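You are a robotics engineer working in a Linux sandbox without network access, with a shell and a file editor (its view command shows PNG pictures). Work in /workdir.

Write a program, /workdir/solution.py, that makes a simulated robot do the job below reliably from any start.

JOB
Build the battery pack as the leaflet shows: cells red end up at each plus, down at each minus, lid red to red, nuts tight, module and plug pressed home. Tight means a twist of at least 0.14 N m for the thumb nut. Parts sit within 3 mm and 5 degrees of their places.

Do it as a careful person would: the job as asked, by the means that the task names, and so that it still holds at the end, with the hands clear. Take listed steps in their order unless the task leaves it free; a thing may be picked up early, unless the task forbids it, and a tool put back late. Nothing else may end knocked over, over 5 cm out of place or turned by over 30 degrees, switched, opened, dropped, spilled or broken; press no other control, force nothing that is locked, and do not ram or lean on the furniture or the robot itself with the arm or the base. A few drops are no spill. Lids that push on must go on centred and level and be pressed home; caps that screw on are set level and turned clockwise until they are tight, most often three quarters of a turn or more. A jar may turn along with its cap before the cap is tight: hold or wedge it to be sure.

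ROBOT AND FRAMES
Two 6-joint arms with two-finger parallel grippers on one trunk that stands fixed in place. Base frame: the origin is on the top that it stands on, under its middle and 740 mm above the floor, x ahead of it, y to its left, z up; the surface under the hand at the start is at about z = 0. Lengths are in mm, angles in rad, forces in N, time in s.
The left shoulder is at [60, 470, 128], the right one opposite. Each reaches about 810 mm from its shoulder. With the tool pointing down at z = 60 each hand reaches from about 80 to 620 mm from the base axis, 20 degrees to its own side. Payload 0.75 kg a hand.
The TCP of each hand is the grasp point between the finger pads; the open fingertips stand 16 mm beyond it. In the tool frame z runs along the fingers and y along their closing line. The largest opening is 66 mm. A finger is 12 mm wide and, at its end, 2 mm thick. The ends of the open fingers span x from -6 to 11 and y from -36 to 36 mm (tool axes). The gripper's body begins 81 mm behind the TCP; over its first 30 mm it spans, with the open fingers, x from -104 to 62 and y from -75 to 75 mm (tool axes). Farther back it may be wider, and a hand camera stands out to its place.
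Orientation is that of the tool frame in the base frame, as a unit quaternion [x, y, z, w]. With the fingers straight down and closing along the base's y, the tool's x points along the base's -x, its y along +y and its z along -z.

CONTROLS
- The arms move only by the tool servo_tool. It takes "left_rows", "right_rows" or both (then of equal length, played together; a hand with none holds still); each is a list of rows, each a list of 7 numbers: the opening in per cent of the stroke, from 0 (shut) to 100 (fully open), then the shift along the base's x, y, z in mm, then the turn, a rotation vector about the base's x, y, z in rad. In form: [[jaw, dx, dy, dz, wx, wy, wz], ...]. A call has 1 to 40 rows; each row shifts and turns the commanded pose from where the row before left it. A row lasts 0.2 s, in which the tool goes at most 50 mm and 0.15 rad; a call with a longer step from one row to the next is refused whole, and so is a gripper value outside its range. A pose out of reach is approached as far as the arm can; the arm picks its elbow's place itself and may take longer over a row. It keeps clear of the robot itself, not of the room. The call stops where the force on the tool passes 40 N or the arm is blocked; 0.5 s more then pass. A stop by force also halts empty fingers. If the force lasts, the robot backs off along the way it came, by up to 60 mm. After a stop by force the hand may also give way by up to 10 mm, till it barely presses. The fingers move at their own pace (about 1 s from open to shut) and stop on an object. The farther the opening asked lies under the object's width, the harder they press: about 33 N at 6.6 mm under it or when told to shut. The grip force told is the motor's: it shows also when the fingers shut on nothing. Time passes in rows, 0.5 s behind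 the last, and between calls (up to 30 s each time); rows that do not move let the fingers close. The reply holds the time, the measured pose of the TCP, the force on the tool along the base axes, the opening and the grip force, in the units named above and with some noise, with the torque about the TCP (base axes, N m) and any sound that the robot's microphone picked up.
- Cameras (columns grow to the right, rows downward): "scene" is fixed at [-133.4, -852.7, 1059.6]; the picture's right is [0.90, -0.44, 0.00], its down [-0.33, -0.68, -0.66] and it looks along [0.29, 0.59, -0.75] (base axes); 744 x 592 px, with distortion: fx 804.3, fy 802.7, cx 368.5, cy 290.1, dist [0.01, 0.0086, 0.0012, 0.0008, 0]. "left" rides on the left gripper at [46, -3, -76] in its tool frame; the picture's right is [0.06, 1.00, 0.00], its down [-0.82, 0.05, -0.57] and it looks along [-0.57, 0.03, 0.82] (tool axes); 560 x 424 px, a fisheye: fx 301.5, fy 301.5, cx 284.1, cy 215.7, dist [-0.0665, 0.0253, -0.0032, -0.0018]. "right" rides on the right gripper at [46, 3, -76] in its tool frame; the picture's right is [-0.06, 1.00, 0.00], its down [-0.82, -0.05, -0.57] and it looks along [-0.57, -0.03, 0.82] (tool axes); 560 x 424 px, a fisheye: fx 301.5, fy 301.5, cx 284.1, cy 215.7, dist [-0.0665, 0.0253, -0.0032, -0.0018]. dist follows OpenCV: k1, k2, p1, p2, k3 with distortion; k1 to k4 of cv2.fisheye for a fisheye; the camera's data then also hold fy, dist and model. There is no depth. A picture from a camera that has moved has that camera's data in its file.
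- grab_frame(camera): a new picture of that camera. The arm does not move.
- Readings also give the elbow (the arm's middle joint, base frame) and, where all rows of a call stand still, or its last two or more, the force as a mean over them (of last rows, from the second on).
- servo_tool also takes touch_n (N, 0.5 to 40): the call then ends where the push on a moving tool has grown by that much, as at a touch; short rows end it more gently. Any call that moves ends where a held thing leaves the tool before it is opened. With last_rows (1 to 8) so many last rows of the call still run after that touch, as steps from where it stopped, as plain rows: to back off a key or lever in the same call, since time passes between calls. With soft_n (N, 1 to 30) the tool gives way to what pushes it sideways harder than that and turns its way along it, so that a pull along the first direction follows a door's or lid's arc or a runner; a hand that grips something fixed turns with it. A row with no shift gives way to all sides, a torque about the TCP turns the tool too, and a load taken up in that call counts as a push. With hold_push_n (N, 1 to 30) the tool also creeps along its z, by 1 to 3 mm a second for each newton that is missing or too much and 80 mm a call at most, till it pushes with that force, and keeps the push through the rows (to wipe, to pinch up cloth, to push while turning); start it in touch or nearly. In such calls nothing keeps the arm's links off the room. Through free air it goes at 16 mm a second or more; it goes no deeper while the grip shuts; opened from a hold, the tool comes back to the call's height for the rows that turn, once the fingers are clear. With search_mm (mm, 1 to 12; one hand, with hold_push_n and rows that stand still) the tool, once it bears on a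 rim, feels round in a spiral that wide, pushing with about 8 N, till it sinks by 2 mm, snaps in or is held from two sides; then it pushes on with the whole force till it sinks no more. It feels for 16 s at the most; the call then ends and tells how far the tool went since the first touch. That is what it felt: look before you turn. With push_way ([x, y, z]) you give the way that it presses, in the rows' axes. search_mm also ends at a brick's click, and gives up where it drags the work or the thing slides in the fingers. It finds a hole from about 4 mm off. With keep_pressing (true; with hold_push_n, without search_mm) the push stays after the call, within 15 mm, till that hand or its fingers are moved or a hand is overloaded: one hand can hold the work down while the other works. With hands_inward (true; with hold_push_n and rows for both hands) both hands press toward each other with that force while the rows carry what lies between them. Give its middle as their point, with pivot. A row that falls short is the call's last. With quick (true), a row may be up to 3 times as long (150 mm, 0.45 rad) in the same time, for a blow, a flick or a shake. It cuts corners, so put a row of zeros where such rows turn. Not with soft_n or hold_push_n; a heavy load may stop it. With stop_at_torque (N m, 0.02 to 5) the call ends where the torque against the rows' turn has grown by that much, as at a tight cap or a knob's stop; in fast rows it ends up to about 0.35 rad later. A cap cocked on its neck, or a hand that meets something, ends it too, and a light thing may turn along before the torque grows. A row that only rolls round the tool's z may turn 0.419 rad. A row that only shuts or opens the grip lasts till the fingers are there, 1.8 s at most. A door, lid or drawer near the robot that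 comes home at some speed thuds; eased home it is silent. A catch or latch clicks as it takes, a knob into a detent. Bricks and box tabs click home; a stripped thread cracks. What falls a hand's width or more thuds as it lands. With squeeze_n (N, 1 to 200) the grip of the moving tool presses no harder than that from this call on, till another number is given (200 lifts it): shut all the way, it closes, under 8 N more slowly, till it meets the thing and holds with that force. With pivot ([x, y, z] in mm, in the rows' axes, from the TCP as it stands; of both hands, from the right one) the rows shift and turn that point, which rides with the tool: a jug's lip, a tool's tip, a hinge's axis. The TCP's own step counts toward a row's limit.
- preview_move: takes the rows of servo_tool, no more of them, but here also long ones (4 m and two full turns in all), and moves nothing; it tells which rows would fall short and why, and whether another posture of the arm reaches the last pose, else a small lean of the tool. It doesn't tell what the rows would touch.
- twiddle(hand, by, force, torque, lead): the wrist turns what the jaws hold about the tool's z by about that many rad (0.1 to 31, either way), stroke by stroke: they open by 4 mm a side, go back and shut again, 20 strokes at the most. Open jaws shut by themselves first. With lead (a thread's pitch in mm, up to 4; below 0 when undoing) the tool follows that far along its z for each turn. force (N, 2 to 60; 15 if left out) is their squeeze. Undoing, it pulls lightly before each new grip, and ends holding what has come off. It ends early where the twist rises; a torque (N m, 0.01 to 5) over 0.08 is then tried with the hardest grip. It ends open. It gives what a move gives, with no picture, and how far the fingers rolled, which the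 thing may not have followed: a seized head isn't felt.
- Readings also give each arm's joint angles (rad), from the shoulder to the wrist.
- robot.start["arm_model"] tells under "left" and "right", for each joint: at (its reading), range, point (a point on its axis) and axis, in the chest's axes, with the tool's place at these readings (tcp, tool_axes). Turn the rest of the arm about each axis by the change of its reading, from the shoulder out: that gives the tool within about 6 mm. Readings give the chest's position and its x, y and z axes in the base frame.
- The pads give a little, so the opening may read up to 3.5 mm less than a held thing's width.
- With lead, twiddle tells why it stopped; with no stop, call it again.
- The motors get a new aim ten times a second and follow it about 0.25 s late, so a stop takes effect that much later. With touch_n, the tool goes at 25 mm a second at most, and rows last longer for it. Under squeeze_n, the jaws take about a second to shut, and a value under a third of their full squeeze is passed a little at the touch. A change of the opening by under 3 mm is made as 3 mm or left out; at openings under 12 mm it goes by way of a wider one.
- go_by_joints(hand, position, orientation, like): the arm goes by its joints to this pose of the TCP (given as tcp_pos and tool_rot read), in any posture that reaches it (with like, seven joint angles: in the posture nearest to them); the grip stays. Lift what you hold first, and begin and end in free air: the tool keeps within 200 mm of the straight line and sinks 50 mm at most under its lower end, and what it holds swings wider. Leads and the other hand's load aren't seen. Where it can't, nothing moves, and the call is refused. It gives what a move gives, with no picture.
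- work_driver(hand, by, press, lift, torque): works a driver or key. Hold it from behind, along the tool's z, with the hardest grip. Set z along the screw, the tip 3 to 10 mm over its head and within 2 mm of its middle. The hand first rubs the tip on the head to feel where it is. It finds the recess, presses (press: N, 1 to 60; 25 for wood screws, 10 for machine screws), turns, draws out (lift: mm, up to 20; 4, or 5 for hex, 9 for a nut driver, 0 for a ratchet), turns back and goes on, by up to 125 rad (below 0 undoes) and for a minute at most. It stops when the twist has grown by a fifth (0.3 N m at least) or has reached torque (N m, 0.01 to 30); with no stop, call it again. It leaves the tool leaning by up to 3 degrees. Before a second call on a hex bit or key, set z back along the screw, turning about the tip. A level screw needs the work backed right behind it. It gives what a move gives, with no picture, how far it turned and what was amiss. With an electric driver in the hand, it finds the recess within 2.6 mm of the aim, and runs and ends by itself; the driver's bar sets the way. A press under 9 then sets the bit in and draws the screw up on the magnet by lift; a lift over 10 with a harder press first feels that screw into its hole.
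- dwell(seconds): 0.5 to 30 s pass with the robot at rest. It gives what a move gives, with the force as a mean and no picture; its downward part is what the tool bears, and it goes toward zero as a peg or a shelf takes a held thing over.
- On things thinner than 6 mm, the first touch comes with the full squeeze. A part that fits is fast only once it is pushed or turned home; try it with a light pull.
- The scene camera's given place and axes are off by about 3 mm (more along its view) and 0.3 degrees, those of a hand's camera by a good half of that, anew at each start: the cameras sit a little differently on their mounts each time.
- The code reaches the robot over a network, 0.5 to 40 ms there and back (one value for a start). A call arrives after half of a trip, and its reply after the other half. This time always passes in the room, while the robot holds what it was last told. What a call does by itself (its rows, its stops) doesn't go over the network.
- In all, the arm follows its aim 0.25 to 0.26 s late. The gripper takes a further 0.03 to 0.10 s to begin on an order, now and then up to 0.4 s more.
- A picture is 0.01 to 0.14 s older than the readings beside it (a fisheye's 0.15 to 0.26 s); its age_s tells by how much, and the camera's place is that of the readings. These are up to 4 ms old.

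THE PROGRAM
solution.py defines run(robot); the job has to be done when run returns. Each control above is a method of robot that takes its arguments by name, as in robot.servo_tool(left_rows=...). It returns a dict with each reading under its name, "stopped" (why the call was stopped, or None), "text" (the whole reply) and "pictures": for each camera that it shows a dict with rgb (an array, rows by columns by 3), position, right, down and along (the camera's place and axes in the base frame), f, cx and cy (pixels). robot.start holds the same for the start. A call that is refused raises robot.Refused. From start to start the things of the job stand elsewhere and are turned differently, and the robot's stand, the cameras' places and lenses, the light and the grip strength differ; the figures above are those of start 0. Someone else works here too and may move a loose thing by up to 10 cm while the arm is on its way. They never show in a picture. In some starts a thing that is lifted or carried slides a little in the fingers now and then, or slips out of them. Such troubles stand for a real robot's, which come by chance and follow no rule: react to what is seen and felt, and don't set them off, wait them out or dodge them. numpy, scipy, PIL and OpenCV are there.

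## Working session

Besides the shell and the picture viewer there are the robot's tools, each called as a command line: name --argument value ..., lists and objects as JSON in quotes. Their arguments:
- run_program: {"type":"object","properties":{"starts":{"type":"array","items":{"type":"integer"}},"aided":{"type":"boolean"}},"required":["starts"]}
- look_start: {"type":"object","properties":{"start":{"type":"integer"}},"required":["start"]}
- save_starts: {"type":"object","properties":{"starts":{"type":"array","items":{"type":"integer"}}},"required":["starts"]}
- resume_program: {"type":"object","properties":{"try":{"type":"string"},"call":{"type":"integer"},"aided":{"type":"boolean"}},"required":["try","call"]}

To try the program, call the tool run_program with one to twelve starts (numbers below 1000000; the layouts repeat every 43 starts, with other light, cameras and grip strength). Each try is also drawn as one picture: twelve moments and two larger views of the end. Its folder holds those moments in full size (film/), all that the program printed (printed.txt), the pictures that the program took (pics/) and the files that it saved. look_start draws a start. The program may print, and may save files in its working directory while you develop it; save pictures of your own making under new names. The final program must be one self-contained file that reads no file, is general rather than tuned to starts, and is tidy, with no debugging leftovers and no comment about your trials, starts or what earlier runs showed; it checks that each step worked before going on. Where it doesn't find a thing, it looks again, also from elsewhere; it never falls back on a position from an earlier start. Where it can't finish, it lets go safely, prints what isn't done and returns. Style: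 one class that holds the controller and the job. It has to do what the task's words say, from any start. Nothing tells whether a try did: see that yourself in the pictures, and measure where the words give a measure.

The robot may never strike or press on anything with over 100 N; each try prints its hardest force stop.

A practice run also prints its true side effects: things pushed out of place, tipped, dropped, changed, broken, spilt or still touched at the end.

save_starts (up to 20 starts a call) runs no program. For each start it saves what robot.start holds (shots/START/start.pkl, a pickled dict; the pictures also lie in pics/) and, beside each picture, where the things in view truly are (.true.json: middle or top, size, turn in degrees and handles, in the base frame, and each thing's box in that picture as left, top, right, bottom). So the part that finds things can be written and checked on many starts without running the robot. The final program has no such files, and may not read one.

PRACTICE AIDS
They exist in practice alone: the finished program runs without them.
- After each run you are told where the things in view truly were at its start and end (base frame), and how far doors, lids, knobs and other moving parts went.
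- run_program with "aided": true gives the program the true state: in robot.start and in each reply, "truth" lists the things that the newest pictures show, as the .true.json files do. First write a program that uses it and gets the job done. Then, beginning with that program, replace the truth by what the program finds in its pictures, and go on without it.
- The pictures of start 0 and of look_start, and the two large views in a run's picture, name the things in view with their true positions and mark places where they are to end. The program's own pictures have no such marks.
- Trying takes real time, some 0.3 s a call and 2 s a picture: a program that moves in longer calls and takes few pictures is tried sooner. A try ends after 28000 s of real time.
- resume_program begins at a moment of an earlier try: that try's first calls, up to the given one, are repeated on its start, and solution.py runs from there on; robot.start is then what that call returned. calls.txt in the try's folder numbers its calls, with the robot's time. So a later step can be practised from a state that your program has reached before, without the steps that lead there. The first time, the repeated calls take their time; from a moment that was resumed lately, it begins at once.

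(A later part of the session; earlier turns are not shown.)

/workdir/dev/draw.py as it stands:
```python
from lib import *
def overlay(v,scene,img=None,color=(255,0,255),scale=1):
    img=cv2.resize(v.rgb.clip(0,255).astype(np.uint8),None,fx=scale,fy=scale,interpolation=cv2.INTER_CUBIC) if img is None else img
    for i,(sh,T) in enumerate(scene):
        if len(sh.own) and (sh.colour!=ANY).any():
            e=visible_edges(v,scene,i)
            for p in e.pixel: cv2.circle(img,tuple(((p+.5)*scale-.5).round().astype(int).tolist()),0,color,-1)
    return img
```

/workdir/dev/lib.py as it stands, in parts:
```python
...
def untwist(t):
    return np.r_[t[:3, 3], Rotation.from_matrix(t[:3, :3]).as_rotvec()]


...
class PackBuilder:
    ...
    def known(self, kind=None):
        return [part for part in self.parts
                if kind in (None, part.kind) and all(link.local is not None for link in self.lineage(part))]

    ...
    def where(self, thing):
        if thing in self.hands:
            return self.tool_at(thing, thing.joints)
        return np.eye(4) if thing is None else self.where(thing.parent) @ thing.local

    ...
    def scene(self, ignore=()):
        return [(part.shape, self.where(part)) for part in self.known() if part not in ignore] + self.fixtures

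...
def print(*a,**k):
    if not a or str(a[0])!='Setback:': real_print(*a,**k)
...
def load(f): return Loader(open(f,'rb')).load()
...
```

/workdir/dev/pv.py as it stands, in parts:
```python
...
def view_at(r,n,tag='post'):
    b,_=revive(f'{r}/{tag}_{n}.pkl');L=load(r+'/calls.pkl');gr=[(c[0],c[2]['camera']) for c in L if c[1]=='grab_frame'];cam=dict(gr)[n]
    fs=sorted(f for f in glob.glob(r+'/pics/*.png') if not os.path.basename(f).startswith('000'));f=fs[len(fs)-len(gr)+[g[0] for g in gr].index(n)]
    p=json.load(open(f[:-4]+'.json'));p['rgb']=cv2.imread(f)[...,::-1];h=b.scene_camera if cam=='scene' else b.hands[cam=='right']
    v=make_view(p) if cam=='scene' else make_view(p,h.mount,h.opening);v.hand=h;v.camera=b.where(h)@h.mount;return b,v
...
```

```bash
cd /workdir/dev; export OMP_NUM_THREADS=1; cat pv.py; python pv.py 057_start169 5 10 12 14 28 33; head -c 3000 ../runs/057_start169/printed.txt; ls ../runs/057_start169 | head -30
```

```text
# pv.py run call... : pictures of these calls with the model drawn in
from draw import *
import json,glob
def view_at(r,n,tag='post'):
    b,_=revive(f'{r}/{tag}_{n}.pkl');L=load(r+'/calls.pkl');gr=[(c[0],c[2]['camera']) for c in L if c[1]=='grab_frame'];cam=dict(gr)[n]
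    fs=sorted(f for f in glob.glob(r+'/pics/*.png') if not os.path.basename(f).startswith('000'));f=fs[len(fs)-len(gr)+[g[0] for g in gr].index(n)]
    p=json.load(open(f[:-4]+'.json'));p['rgb']=cv2.imread(f)[...,::-1];h=b.scene_camera if cam=='scene' else b.hands[cam=='right']
    v=make_view(p) if cam=='scene' else make_view(p,h.mount,h.opening);v.hand=h;v.camera=b.where(h)@h.mount;return b,v
if __name__=='__main__':
    T=[]
    for a in sys.argv[1:]:
        if not a.isdigit(): r='../runs/'+a;continue
        b,v=view_at(r,int(a),'post' if os.path.exists(f'{r}/post_{a}.pkl') else 'pre');img=cv2.resize(overlay(v,b.scene()),(560,424));cv2.putText(img,r[8:]+' '+a,(3,14),0,.5,(255,255,0),1);T.append(img)
    k=min(3,len(T)) if len(T)!=4 else 2;T+=[0*T[0]]*(-len(T)%k)
    cv2.imwrite('m1.png',np.vstack([np.hstack(T[i:i+k]) for i in range(0,len(T),k)])[...,::-1])
Can't go on: Impasse('the work takes too long')
Not done: put a cell into socket 4
Not done: put a cell into socket 6
Not done: put on the spacer
Not done: put on the lid
Not done: set on thumb nut 1
Not done: tighten thumb nut 1
Not done: set on thumb nut 2
Not done: tighten thumb nut 2
Not done: press in the module
Not done: press in the plug
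80 setbacks; real 2415 s
calls.pkl
calls.txt
ck_10.pkl
ck_1030.pkl
ck_1049.pkl
ck_1056.pkl
ck_1066.pkl
ck_1071.pkl
ck_1090.pkl
ck_1097.pkl
ck_1108.pkl
ck_1114.pkl
ck_1121.pkl
ck_1124.pkl
ck_1131.pkl
ck_1134.pkl
ck_1151.pkl
ck_1160.pkl
ck_1170.pkl
ck_1192.pkl
ck_12.pkl
ck_1200.pkl
ck_1210.pkl
ck_1218.pkl
ck_1241.pkl
ck_1247.pkl
ck_1252.pkl
ck_1280.pkl
ck_1288.pkl
ck_1297.pkl
```

```bash
cd /workdir/dev; cat src/50_state.py
```

```text
# ---------------------------------------------------------------- the controller and the job

KINDS = ["cradle", "stand", *["cell"] * 6, "spacer", "lid", "nut", "nut", "module", "plug"]
# Spread of an arm's errors: joint offsets, shift and turn of its foot, and what is left at the tool in any posture.
ARM_SPREAD = np.array([0.02, 0.008, 0.008, 0.05, 0.025, 0.03, 4, 4, 3, 0.007, 0.007, 0.003,
                       0.5, 0.5, 0.5, 0.004, 0.004, 0.002])
CAMERA_SPREAD = np.array([3, 3, 6, 0.006, 0.006, 0.006])
# The angles after which a nut holds on its stud, and up to which it runs free.
FIRST_TURN, RUN_DOWN = 0.7, 34.0
# The twists (N m, beyond the wrist's own friction) at which a nut is snug, tight and amply tight.
SNUG, TIGHT, AMPLE = 0.09, 0.15, 0.2
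# The offsets at which a part that catches on its seat is tried again.
ASIDE = [(0, 0), (-1.3, 0), (1.3, 0), (-2.6, 0), (0, 1.3), (0, -1.3), (2.6, 0), (-3.9, 0)]
# The seconds after which the job is given up.
TIME_LIMIT = 4500


def make_part(kind, slot):
    """What is known of a part; slot is its share of the filter's state.

    It lies at the pose local in its parent (a part, a hand or the table), in a seat or not. A rough place needs a
    nearer look. While the part is lost, local is None, hint tells where to look and ghost keeps its last place clear.
    """
    return Record(kind=kind, shape=SHAPES[kind], slot=slot, parent=None, local=None, seat=None, rough=True,
                  match=None, hint=None, ghost=[], dropped=False, tried=[], turned=0.0)


def make_hand(start, name, slot):
    """What is known of an arm and its camera; slot is its share of the filter's state.

    The joints trail their command by their droop, a bias, and their play against the way that they last went.
    """
    picture, opening = start["pictures"][name], start[name + "_grip_width"]
    tool = pose(start[name + "_tcp_pos"], Rotation.from_quat(start[name + "_tool_rot"]).as_matrix())
    joints, given = solve_joints(pose(-SHOULDERS[name]) @ tool), inverse(tool) @ camera_pose(picture)
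    view = make_view(picture, given, opening)
    return Record(name=name, shoulder=SHOULDERS[name], slot=slot, error=np.zeros(18), given_mount=given,
                  mount=measure_mount(view, given, opening), sight=Record(lens=view.lens, free=view.free),
                  joints=joints, command=joints, bias=np.zeros(6), play=PLAY, way=np.zeros(6), barred=np.zeros((0, 6)),
                  angles=start[name + "_joint angles"], force=0 * Z, torque=0 * Z, opening=opening, jaw=100.0,
                  held=None, leg=None, match=0.0)


def make_steps(cradle, lid):
    """The leaflet's steps in their order: a kind of part goes into a seat, or the nut in a seat is tightened."""
    def step(name, kind, parent, local, entry, hover):
        return Record(name=name, kind=kind, seat=make_seat(parent, local, entry, hover), tight=None)

    def tightening(name, nut):
        return Record(name=name, kind="nut", seat=nut.seat, tight=False)

    first, second = (step(f"set on thumb nut {i + 1}", "nut", cradle, pose((x, 0, 90.3)), 1.0, 32)
                     for i, x in enumerate(STUDS))
    return [*[step(f"put a cell into socket {i + 1}", "cell", cradle,
                   pose((SOCKETS[i], 0, CELL_IN_CRADLE)) @ spin(X, np.pi * i), 12.7, 75) for i in (0, 2, 4, 1, 3, 5)],
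            step("put on the spacer", "spacer", cradle, pose(POST_TOP * Z), 28.3, 55),
            step("put on the lid", "lid", cradle, pose((CELL_IN_CRADLE + CELL_HALF) * Z), 15.5, 45),
            first, tightening("tighten thumb nut 1", first), second, tightening("tighten thumb nut 2", second),
            step("press in the module", "module", lid, pose((MODULE_X, 0, 11.2)), 7.8, 38),
            step("press in the plug", "plug", lid, pose((PLUG_X, 0, 11.2)), 7.8, 38)]


class Setback(Exception):
    """A step did not go as meant; the job takes stock and tries again."""


class NoWay(Setback):
    """An arm has no clear way to a pose."""


class Impasse(Exception):
    """The job can't be finished."""


class PackBuilder:
    """The controller and the job."""

    def __init__(self, robot):
        self.robot, self.random = robot, np.random.default_rng(0)
        self.hands = [make_hand(robot.start, name, slice(18 * i, 18 * i + 18)) for i, name in enumerate(SHOULDERS)]
        self.scene_camera = Record(name="scene", slot=slice(36, 42), parent=None, mount=np.eye(4),
                                   local=camera_pose(robot.start["pictures"]["scene"]))
        self.parts = [make_part(kind, slice(42 + 6 * i, 48 + 6 * i)) for i, kind in enumerate(KINDS)]
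        self.cradle, self.stand, self.lid = (self.parts[KINDS.index(kind)] for kind in ("cradle", "stand", "lid"))
        self.covariance = np.diag(np.r_[ARM_SPREAD, ARM_SPREAD, CAMERA_SPREAD, np.zeros(6 * len(KINDS))] ** 2)
        self.fixtures, self.steps, self.snaps, self.clock = list(TRUNK), make_steps(self.cradle, self.lid), 0, 0.0

    # ------------------------------------------------------------ where things are

    def lineage(self, part):
        """A part and the parts that bear it, from the lowest up."""
        return [*self.lineage(part.parent), part] if part in self.parts else []

    def known(self, kind=None):
        return [part for part in self.parts
                if kind in (None, part.kind) and all(link.local is not None for link in self.lineage(part))]

    @staticmethod
    def foot(hand):
        return pose(hand.shoulder, np.eye(3)) @ twist(hand.error[6:12])

    def tool_at(self, hand, joints):
        """Where the tool truly is at these readings of the joints."""
        return self.foot(hand) @ chain(joints + hand.error[:6])[-1] @ twist(hand.error[12:])

    def joints_for(self, hand, tools, least_bend=0.0):
        tools = inverse(self.foot(hand)) @ tools @ inverse(twist(hand.error[12:]))
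        return solve_joints(tools, least_bend) - hand.error[:6]

    def where(self, thing):
        if thing in self.hands:
            return self.tool_at(thing, thing.joints)
        return np.eye(4) if thing is None else self.where(thing.parent) @ thing.local

    def motion(self, thing):
        """How each entry of the filter's state shifts and turns a hand or a part, in the base frame."""
        if thing is None:
            return np.zeros((6, len(self.covariance)))
        if thing in self.hands:
            result, foot = self.motion(None), self.foot(thing)
            axes = [adjoint(foot @ frame)[:, 3:] @ axis for frame, axis in zip(chain(thing.joints), JOINT_AXES)]
            result[:, thing.slot] = np.column_stack([*axes, adjoint(foot), adjoint(self.where(thing))])
        else:
            result = self.motion(thing.parent)
            result[:, thing.slot] = adjoint(self.where(thing))
        return result

    def link(self, hand, part):
        """How each entry of the state moves a part against a hand's camera, in the part's frame."""
        return adjoint(inverse(self.where(part))) @ (self.motion(part) - self.motion(hand))

    def loosen(self, part, shift, yaw, rise=0.0, tilt=0.0):
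        """Allows that a part has moved by about so much: along the table, about the upright, up, and out of level."""
        axes = np.kron(np.eye(2), self.where(part)[:3, :3])
        spread = axes.T @ np.diag([shift, shift, rise, tilt, tilt, yaw]) ** 2 @ axes
        if part.kind in ("cell", "nut"):
            spread[5] = spread[:, 5] = 0
        self.covariance[part.slot, part.slot] += spread

    def assign(self, part, parent, where, spread, seat=None):
        """Takes a part to be at this pose, on or in the parent (the table is None), whatever was known before."""
        part.local, part.parent, part.seat, part.ghost = inverse(self.where(parent)) @ where, parent, seat, []
        self.covariance[part.slot] = self.covariance[:, part.slot] = 0
        self.loosen(part, *spread)

    def correct(self, change):
        for hand in self.hands:
            hand.error = hand.error + change[hand.slot]
        for thing in (self.scene_camera, *self.known()):
            thing.local = thing.local @ twist(change[thing.slot])

    def snapshot(self):
        things = (*self.hands, *self.parts, self.scene_camera)
        return self.covariance.copy(), [(thing, dict(vars(thing))) for thing in things]

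    def restore(self, snapshot):
        self.covariance = snapshot[0].copy()
        for thing, fields in snapshot[1]:
            vars(thing).update(fields)

    def set_joints(self, hand, joints):
        """Takes new readings; what is left of the arm's error fades as its posture changes."""
        keep, rest = np.exp(-length(joints - hand.joints) / 0.7), slice(hand.slot.start + 12, hand.slot.stop)
        self.covariance[rest] *= keep
        self.covariance[:, rest] *= keep
        self.covariance[rest, rest] += np.diag((1 - keep ** 2) * ARM_SPREAD[12:] ** 2)
        hand.error[12:] *= keep
        hand.joints = joints

    def scene(self, ignore=()):
        return [(part.shape, self.where(part)) for part in self.known() if part not in ignore] + self.fixtures

    # ------------------------------------------------------------ looking

    def picture(self, hand):
        picture = self.robot.grab_frame(camera=hand.name)["pictures"][hand.name]
        if hand is self.scene_camera:
            view = make_view(picture)
        else:
            self.set_joints(hand, solve_joints(pose(-hand.shoulder) @ camera_pose(picture) @ inverse(hand.given_mount)))
            view = make_view(picture, hand.mount, hand.opening)
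        view.hand, view.camera = hand, self.where(hand) @ hand.mount
        return view

    def look(self, hand):
        view = self.picture(hand)
        for part in self.known():
            self.loosen(part, 0.05, 0.0005)
        self.refine(view)
        return view

    def edges_in(self, view, parts):
        scene, known = self.scene(), self.known()
        edges = {part: visible_edges(view, scene, known.index(part)) for part in parts}
        return {part: found for part, found in edges.items() if len(found.point) >= 8}

    def refine(self, view):
        """Fits arm and parts to a picture, and notes for each part what share of its edges was found there."""
        def change_by(step):
            change[:] += step
            self.correct(step)
            view.camera = self.where(view.hand) @ view.hand.mount

        change, (values, vectors) = np.zeros(len(self.covariance)), np.linalg.eigh(self.covariance)
        change_by(0 * change)
        for part in self.parts:
            part.match = None
        parts = [part for part in self.known() if in_range(view, self.where(part)[:3, 3])]
        root = vectors * np.sqrt(values.clip(0))
        edges = self.edges_in(view, parts)
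        for group in [parts, *[[part] for part in parts]]:
            for scale in (1.0, 0.3):
                step, rest = self.search(view, {part: edges[part] for part in group if part in edges}, scale * root)
                if step is None:
                    break
                change_by(step)
                edges = {part: found for part, found in edges.items() if part not in group}
                edges.update(self.edges_in(view, group))
                searched = rest / scale
            if group is parts and (step is not None or scale < 1):
                root = searched
        covariance = self.covariance
        for reach in (4, 2, 2):
            step, covariance = self.settle(view, edges, change, reach)
            change_by(step)
            if reach == 4:
                edges = self.edges_in(view, parts)
            else:
                edges = {part: found for part, found in edges.items() if part.match > 0.25}
        self.covariance = (covariance + covariance.T) / 2

    def search(self, view, edges, root):
        """A wide search along the changes that move these edges most; gives the change and the spread that is left."""
        if not edges:
            return None, root
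        for part, found in edges.items():
            place_edges(view, found, self.where(part))
        effect = np.concatenate([found.slope @ self.link(view.hand, part) for part, found in edges.items()]) @ root
        few = slice(None, None, 1 + len(effect) // 400)
        ways, sizes, mixes = np.linalg.svd(effect[few], full_matrices=False)
        count = min(6, (sizes > 0.7 * np.sqrt(len(ways))).sum())
        if not count:
            return None, root
        joined = Record(**{name: np.concatenate([getattr(found, name) for found in edges.values()])[few]
                           for name in ("pixel", "normal", "colours")})
        basis = root @ mixes[:count].T
        mix = search_edges(view, joined, ways[:, :count] * sizes[:count], self.random)
        return basis @ mix, root - basis @ mixes[:count]

    def settle(self, view, edges, change, reach):
        """One robust update of the filter from the edges nearest to where they are expected."""
        measures = [(part, place_edges(view, found, self.where(part)).slope, self.link(view.hand, part),
                     *nearest_edges(view, found, reach)) for part, found in edges.items()]
        step, size = np.zeros(len(change)), len(change)
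        for scale in (reach / 2, reach / 3, reach / 4):
            information, pull = np.zeros((size, size)), np.zeros(size)
            for part, slope, link, offset, weight in measures:
                miss, distance = offset - slope @ (link @ step), length(self.where(part)[:3, 3] - view.camera[:3, 3])
                part.match = np.mean((abs(miss) < max(1, 0.45 * view.lens.f[0] / distance)) & (weight > 0.1))
                weighted, flaw = slope.T * (2 * weight / (1 + (miss / scale) ** 2)), 0.05 + 0.0008 * distance
                flaws = np.repeat([flaw, flaw / part.shape.radius], 3) ** 2
                weighted = link.T @ np.linalg.solve(np.eye(6) + weighted @ slope * flaws, weighted)
                information, pull = information + weighted @ slope @ link, pull + weighted @ offset
            covariance = np.linalg.solve(np.eye(size) + self.covariance @ information, self.covariance)
            step = covariance @ (pull + information @ change) - change
        return step, covariance

    def seen(self, view, part):
        """Whether a fitted picture shows a part where it is thought to be; None if too little of it is in sight."""
        fit, area = agreement(view, self.scene(), self.known().index(part))
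        size = part.shape.radius * view.lens.f[0] / length(self.where(part)[:3, 3] - view.camera[:3, 3])
        if part.match is None or area < 200:
            return None
        if part.match > 0.25 and fit > 0.33:
            return True
        return False if area > 0.06 * size ** 2 and (fit < 0.5 or part.parent is None) else None
```

View /workdir/dev/m1.png

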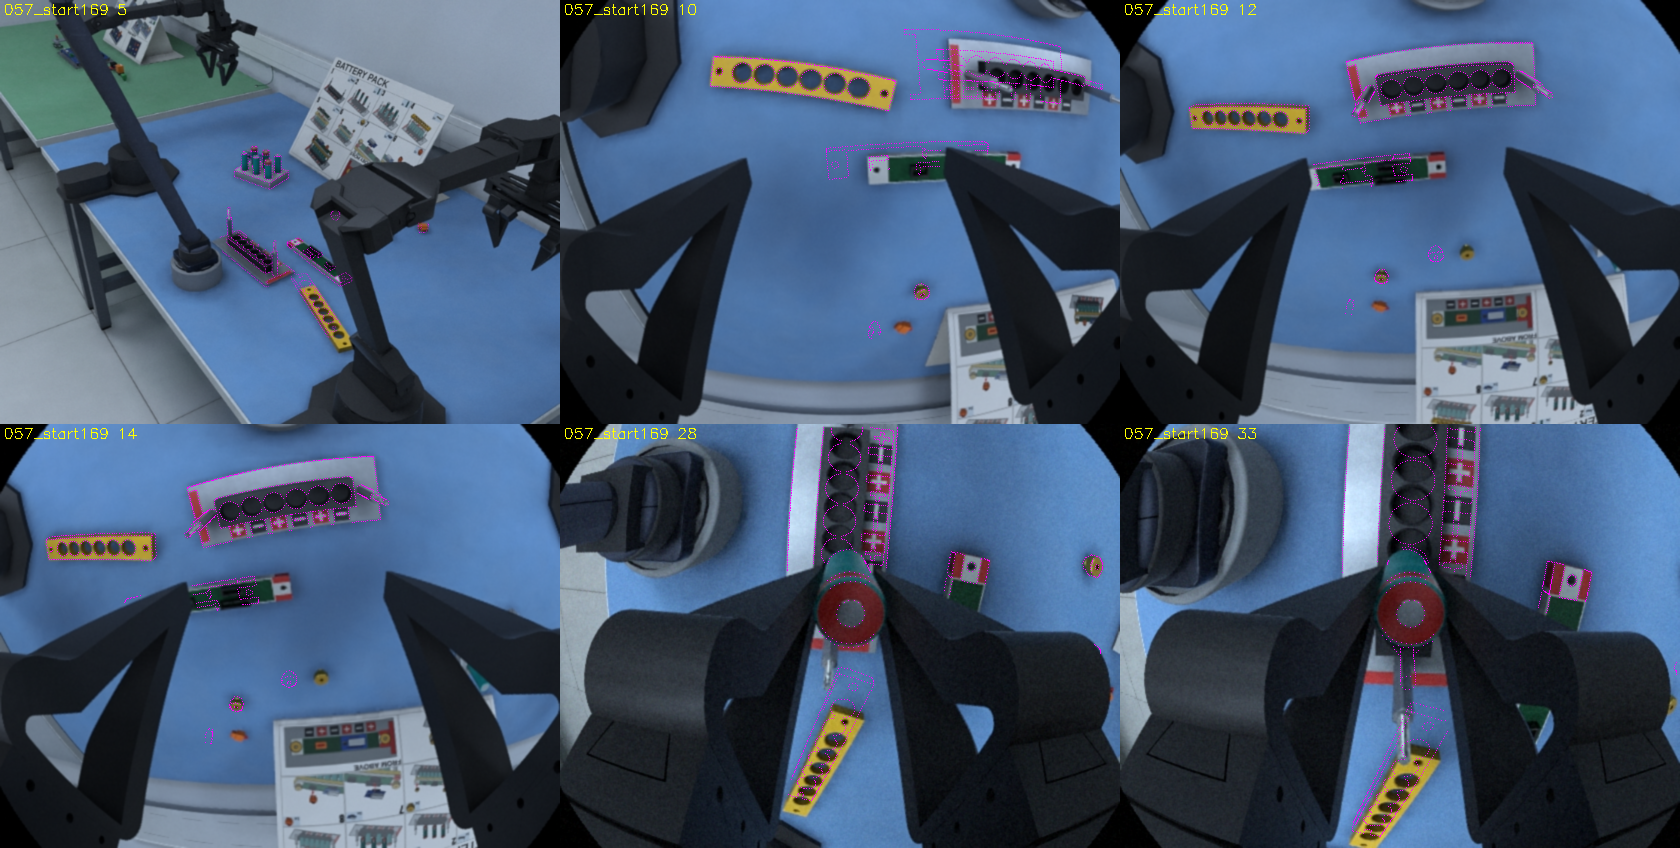

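```bash
cd /workdir/runs/057_start169; ls | grep -v "^ck_\|^pre_\|^post_"; ls pics | head; cat pics/000_scene.true.json 2>/dev/null | head -50; grep -n "sp8" log.txt | head -5; cat ../../dev/hooks.py
```

```text
calls.pkl
calls.txt
film
film.png
log.txt
pics
printed.txt
solution.py
000_left.json
000_left.png
000_right.json
000_right.png
000_scene.json
000_scene.png
007_scene.json
007_scene.png
010_left.json
010_left.png
7:5   spot s sp8 True 0.83 [ 146. -197.    0.] None
12:5    fit s 3.6mm 0.13deg cr0:0.73 st1:0.92 ce2:0.96 ce3:1.00 ce4:1.00 ce5:0.96 ce6:0.82 ce7:0.82 sp8:0.65 li9:0.74 nu10:0.83 pl13:0.52 1.9s
14:5    fit s 4.1mm 0.12deg cr0:0.73 st1:0.92 ce2:0.96 ce3:1.00 ce4:1.00 ce5:0.96 ce6:0.82 ce7:0.82 sp8:0.65 li9:0.74 nu10:0.83 pl13:0.61 1.9s
17:5    fit s 2.3mm 0.12deg cr0:0.73 st1:0.91 ce2:0.96 ce3:1.00 ce4:0.95 ce5:0.96 ce6:0.81 ce7:0.82 sp8:0.65 li9:0.74 nu10:0.83 pl13:0.61 1.9s
23:10   spot r sp8 True 1.00 [ 147. -199.    0.] None


# ================= development hooks
import pickle, time, sys, os, traceback
np.set_printoptions(precision=2, suppress=True, linewidth=200)
TRUE_KIND={'cell cradle':'cradle','teal cell':'cell','yellow cell spacer':'spacer','contact lid':'lid','thumb nut':'nut','blue protection module':'module','orange link plug':'plug','cell stand':'stand'}
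class Tap:
    def __init__(s,robot): s.r=robot; s.start=robot.start; s.Refused=robot.Refused; s.n=0; s.log=[]; s.truth=robot.start.get('truth'); s.f=open('log.txt','w'); s.t0=time.time()
    def say(s,*a):
        print(s.n,*a,file=s.f,flush=True)
    def __getattr__(s,name):
        def f(**k):
            if s.n>2500: raise RuntimeError('too many calls')
            r=getattr(s.r,name)(**k); s.n+=1; s.last=r
            if r.get('truth'): s.truth=r['truth']
            s.log.append((s.n,name,k,{a:b for a,b in r.items() if a!='pictures'}))
            if r.get('stopped') or 'heard' in r.get('text','') or name not in('servo_tool','grab_frame'):
                s.say('!',name,[l for l in r['text'].split('\n') if not l.startswith(('left','right','chest','clock','stop'))],r.get('stopped'))
            return r
        return f
def true_pose(t):
    k=TRUE_KIND[t['name']];R=turn([0,0,np.radians(t['yaw'])])@turn([np.radians(t['tilt']),0,0]);c=np.array(t['centre'],float)
    if k=='cell': c[2]=np.mean(t['foot_top_z']);return pose(c,R)
    if k=='plug': return pose(c-R[:,2]*16,R)
    return pose([c[0],c[1],t['foot_top_z'][0]],R)
def traced(name,show):
    def f(s,*a,**k):
        r=getattr(PackBuilder,name)(s,*a,**k);t=show(s,r,*a)
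        if t is not None: s.say(' ',name,*t)
        return r
    return f
def pn(s,p): return '%s%d'%(p.kind[:2],s.parts.index(p))
def vs_truth(s,p):
    c=apply(s.where(p),p.shape.middle);t=[np.array(t['centre'])-c for t in s.robot.truth or [] if TRUE_KIND.get(t['name'])==p.kind]
    return min(t,key=length).round(0) if t else None
def state(s,h): return ['F',h.force.round(0),'w',h.opening]
def nudged(s,r,h,point,place,*a): return [(apply(s.where(h),point)-place).round(1),*state(s,h)]
class Dev(PackBuilder):
    def say(s,*a): s.robot.say(*a)
    def dump(s):
        return pickle.dumps(({k:v for k,v in s.__dict__.items() if k!='robot' and not callable(v)},s.robot.n))
    def keep(s,tag):
        open(f'ck_{s.robot.n}.pkl','wb').write(s.dump());s.say('== checkpoint',tag)
    def picture(s,hand):
        v=super().picture(hand);open(f'pre_{s.robot.n}.pkl','wb').write(s.dump());return v
    def refine(s,view):
        t=time.time();c=view.camera.copy();super().refine(view);d=untwist(inverse(c)@view.camera)
        s.say('   fit',view.hand.name[0],'%.1fmm %.2fdeg'%(length(d[:3]),np.degrees(length(d[3:]))),' '.join('%s:%.2f'%(pn(s,p),p.match) for p in s.known() if p.match),'%.1fs'%(time.time()-t))
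        open(f'post_{s.robot.n}.pkl','wb').write(s.dump())
    def advance(s):
        s.keep(s.undone()[0].name if s.undone() else 'end');return super().advance()
    def persist(s,action):
        def f():
            try: return action()
            except (Setback,s.robot.Refused) as e: s.say('SETBACK',e);SB.append(e);raise
            except Impasse as e: s.say('SETBACK Impasse',e);raise
            except Exception as e: s.say('SETBACK Error',traceback.format_exc());SB.append(e);raise
        return super().persist(f)
    try_out=traced('try_out',lambda s,r,v,p,w:[pn(s,p),'tilt %.0f'%np.degrees(np.arccos(w[2,2].clip(-1,1))),'%.2f'%r,[(t['centre'],t['tilt']) for t in s.robot.truth or [] if TRUE_KIND.get(t['name'])==p.kind and length(t['centre']-w[:3,3])<40]])
    find_in_seat=traced('find_in_seat',lambda s,r,v,p:[pn(s,p)] if r else None)
    spot=traced('spot',lambda s,r,v,p:[v.hand.name[0],pn(s,p),r,'%.2f'%SCORE[0],*([s.where(p)[:3,3].round(0),vs_truth(s,p)] if r else [])])
    count_cells=traced('count_cells',lambda s,r,v:[[(pn(s,c),int(round(c.local[2,2]))) for c in s.known('cell') if c.parent is s.stand]])
    seen=traced('seen',lambda s,r,v,p:[pn(s,p),'%.2f %.2f %d'%(p.match or 0,*agreement(v,s.scene(),s.known().index(p))),*([] if r else ['NOT' if r is False else 'hidden',vs_truth(s,p)])])
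    choose=traced('choose',lambda s,l,st:l and [pn(s,l.part),l.hand.name,l.grasp.tool[2,2].round(2),'%.2f'%l.cost,'direct' if l.seat is st.seat else l.seat.local[:3,3]])
    nudge=traced('nudge',nudged)
    set_jaw=traced('set_jaw',lambda s,r,h,o:state(s,h) if o==0 else None)
    release=traced('release',lambda s,r,l:[pn(s,l.part),untwist(inverse(l.seat.local)@l.part.local)*[1,1,1,57,57,57]])
    roll=traced('roll',lambda s,r,h,j,a,*x:['%.2f T %.2f'%(a,r),*state(s,h),[(t['centre'][2],t['yaw']) for t in s.robot.truth or [] if 'nut' in t['name'] and t['centre'][2]>50]])
    press=traced('press',lambda s,r,l,a:[r,np.round(s.misfit(l),1),s.snaps])
    thread=traced('thread',lambda s,r,l,a:[r,'lower True' if r else '',np.round(s.misfit(l),1)])
    turning_room=traced('turning_room',lambda s,r,*a:[r[0].name,'%.1f %.1f'%r[1:]])
    pull=traced('pull',lambda s,r,*a:['%.2f'%r])
    lower=traced('lower',lambda s,r,l,*a:[r,np.round(s.misfit(l),1)])
    find_leaflet=traced('find_leaflet',lambda s,r,v:[apply(s.fixtures[-1][1],(0,0,149)).round(),np.degrees(untwist(s.fixtures[-1][1]@inverse(LEAFLET_LEAN))[5]).round(),[(t['centre'],t['yaw']) for t in s.robot.start.get('truth',[]) if 'leaf' in t['name']],s.cradle.local is not None and vs_truth(s,s.cradle)])
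    def learn_play(s,h,*a):
        b=h.bias;super().learn_play(h,*a);d=length((chain(h.joints+h.bias)[-1]-chain(h.joints)[-1])[:3,3])
        if d>12: s.say('   bias %.0f'%d,h.bias,h.play*1000)
    def pushing(s,h,j,point,force):
        if force>7 or force==0: s.say('   push',force,apply(s.where(h),point),*state(s,h))
        return super().pushing(h,j,point,force)
SB=[];real_print=print
def print(*a,**k):
    if not a or str(a[0])!='Setback:': real_print(*a,**k)
SCORE=[0];_detect=detect
def detect(*a):
    r=_detect(*a);SCORE[0]=r[0];return r
class Loader(pickle.Unpickler):
    def find_class(s,m,n): return Record if n=='Record' else super().find_class(m,n)
def load(f): return Loader(open(f,'rb')).load()
def revive(f):
    b=Dev.__new__(Dev);d,n=load(f);b.clock=0;b.__dict__.update(d)
    for p in b.parts: p.shape=SHAPES[p.kind];p.tried=getattr(p,'tried',[]);p.dropped=getattr(p,'dropped',False);p.turned=getattr(p,'turned',0.0)
    for h in b.hands: h.barred=getattr(h,'barred',np.zeros((0,6)))
    return b,n
def run(robot):
    import __main__
    sys.modules.setdefault(Record.__module__,__main__)
    if not hasattr(sys.modules[Record.__module__],'Record'): sys.modules[Record.__module__].Record=Record
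    tap=Tap(robot)
    try:
        if RESUME:
            b,tap.n=revive(RESUME);b.robot=tap;tap.last=robot.start
            if type(robot).__name__=='Fake': robot.T={h.name:pose(h.shoulder)@chain(h.joints)[-1] for h in b.hands}
        else: b=Dev(tap)
        experiment(b)
    except Exception:
        tap.say(traceback.format_exc());print(traceback.format_exc()[-70:])
    pickle.dump(tap.log,open('calls.pkl','wb'));print(len(SB),'setbacks; real %.0f s'%(time.time()-tap.t0))
```

save_starts --starts '[169,164]'

```text
shots/169: start.pkl, pics/000_scene.true.json, pics/000_right.true.json, pics/000_left.true.json
shots/164: start.pkl, pics/000_scene.true.json, pics/000_right.true.json, pics/000_left.true.json
```

```bash
cd /workdir; python - <<E
import json
for s in (169,164):
  d=json.load(open(f'shots/{s}/pics/000_scene.true.json'))
  for t in (d if isinstance(d,list) else d['things']): print(s,t['name'],t.get('centre'),t.get('yaw'))
E
cd dev; export OMP_NUM_THREADS=1; python - <<E
from draw import *
from pv import view_at
b,v=view_at('../runs/057_start169',5)
img=overlay(v,b.scene())
cv2.imwrite('m1.png',np.hstack([cv2.resize(x[280:540,270:530],None,fx=3,fy=3,interpolation=cv2.INTER_CUBIC) for x in (img,v.rgb if hasattr(v,'rgb') else img)])[...,::-1].astype(np.uint8))
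for p in b.known(): print(p.kind,b.where(p)[:3,3].round(0), np.degrees(untwist(b.where(p))[5]).round())
E
```

```text
169 cell cradle [124.0, -5.0, 45.0] 95.0
169 teal cell [351.0, 301.0, 38.0] -70.0
169 teal cell [300.0, 323.0, 38.0] -20.0
169 teal cell [327.0, 251.0, 38.0] 30.0
169 teal cell [313.0, 287.0, 38.0] 80.0
169 teal cell [338.0, 336.0, 38.0] 130.0
169 teal cell [364.0, 265.0, 38.0] -180.0
169 yellow cell spacer [137.0, -244.0, 6.0] -103.0
169 contact lid [230.0, -94.0, 10.0] -87.0
169 thumb nut [367.0, 25.0, 8.0] 60.0
169 thumb nut [414.0, -105.0, 8.0] 136.0
169 blue protection module [374.0, 406.0, 9.0] -71.0
169 orange link plug [503.0, -118.0, 6.0] 152.0
169 cell stand [332.0, 294.0, 10.0] -70.0
169 battery pack leaflet [561.0, 156.0, 133.0] -90.0
164 cell cradle [230.0, 5.0, 45.0] -14.0
164 teal cell [350.0, 176.0, 38.0] -120.0
164 teal cell [335.0, 228.0, 38.0] -70.0
164 teal cell [297.0, 163.0, 38.0] -20.0
164 teal cell [316.0, 196.0, 38.0] 30.0
164 teal cell [159.0, 294.0, 9.0] -136.0
164 teal cell [331.0, 143.0, 38.0] 130.0
164 yellow cell spacer [207.0, -227.0, 6.0] 107.0
164 contact lid [289.0, -245.0, 10.0] -90.0
164 thumb nut [339.0, -158.0, 8.0] -36.0
164 thumb nut [206.0, -93.0, 8.0] -92.0
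164 blue protection module [253.0, 384.0, 9.0] 11.0
164 orange link plug [339.0, -108.0, 6.0] -165.0
164 cell stand [333.0, 186.0, 10.0] -120.0
164 battery pack leaflet [530.0, 46.0, 133.0] -93.0
cradle [121.   0.  -0.] 95.0
stand [326. 296.   0.] 111.0
cell [359. 268.  38.] 0.0
cell [321. 254.  38.] 111.0
cell [345. 303.  38.] 111.0
cell [308. 289.  38.] 0.0
cell [332. 339.  38.] 111.0
cell [294. 325.  38.] -0.0
spacer [ 144. -198.   -0.] 77.0
lid [227. -90.   0.] -87.0
nut [363.  29.   0.] 122.0
plug [ 493. -120.   -0.] -17.0
```

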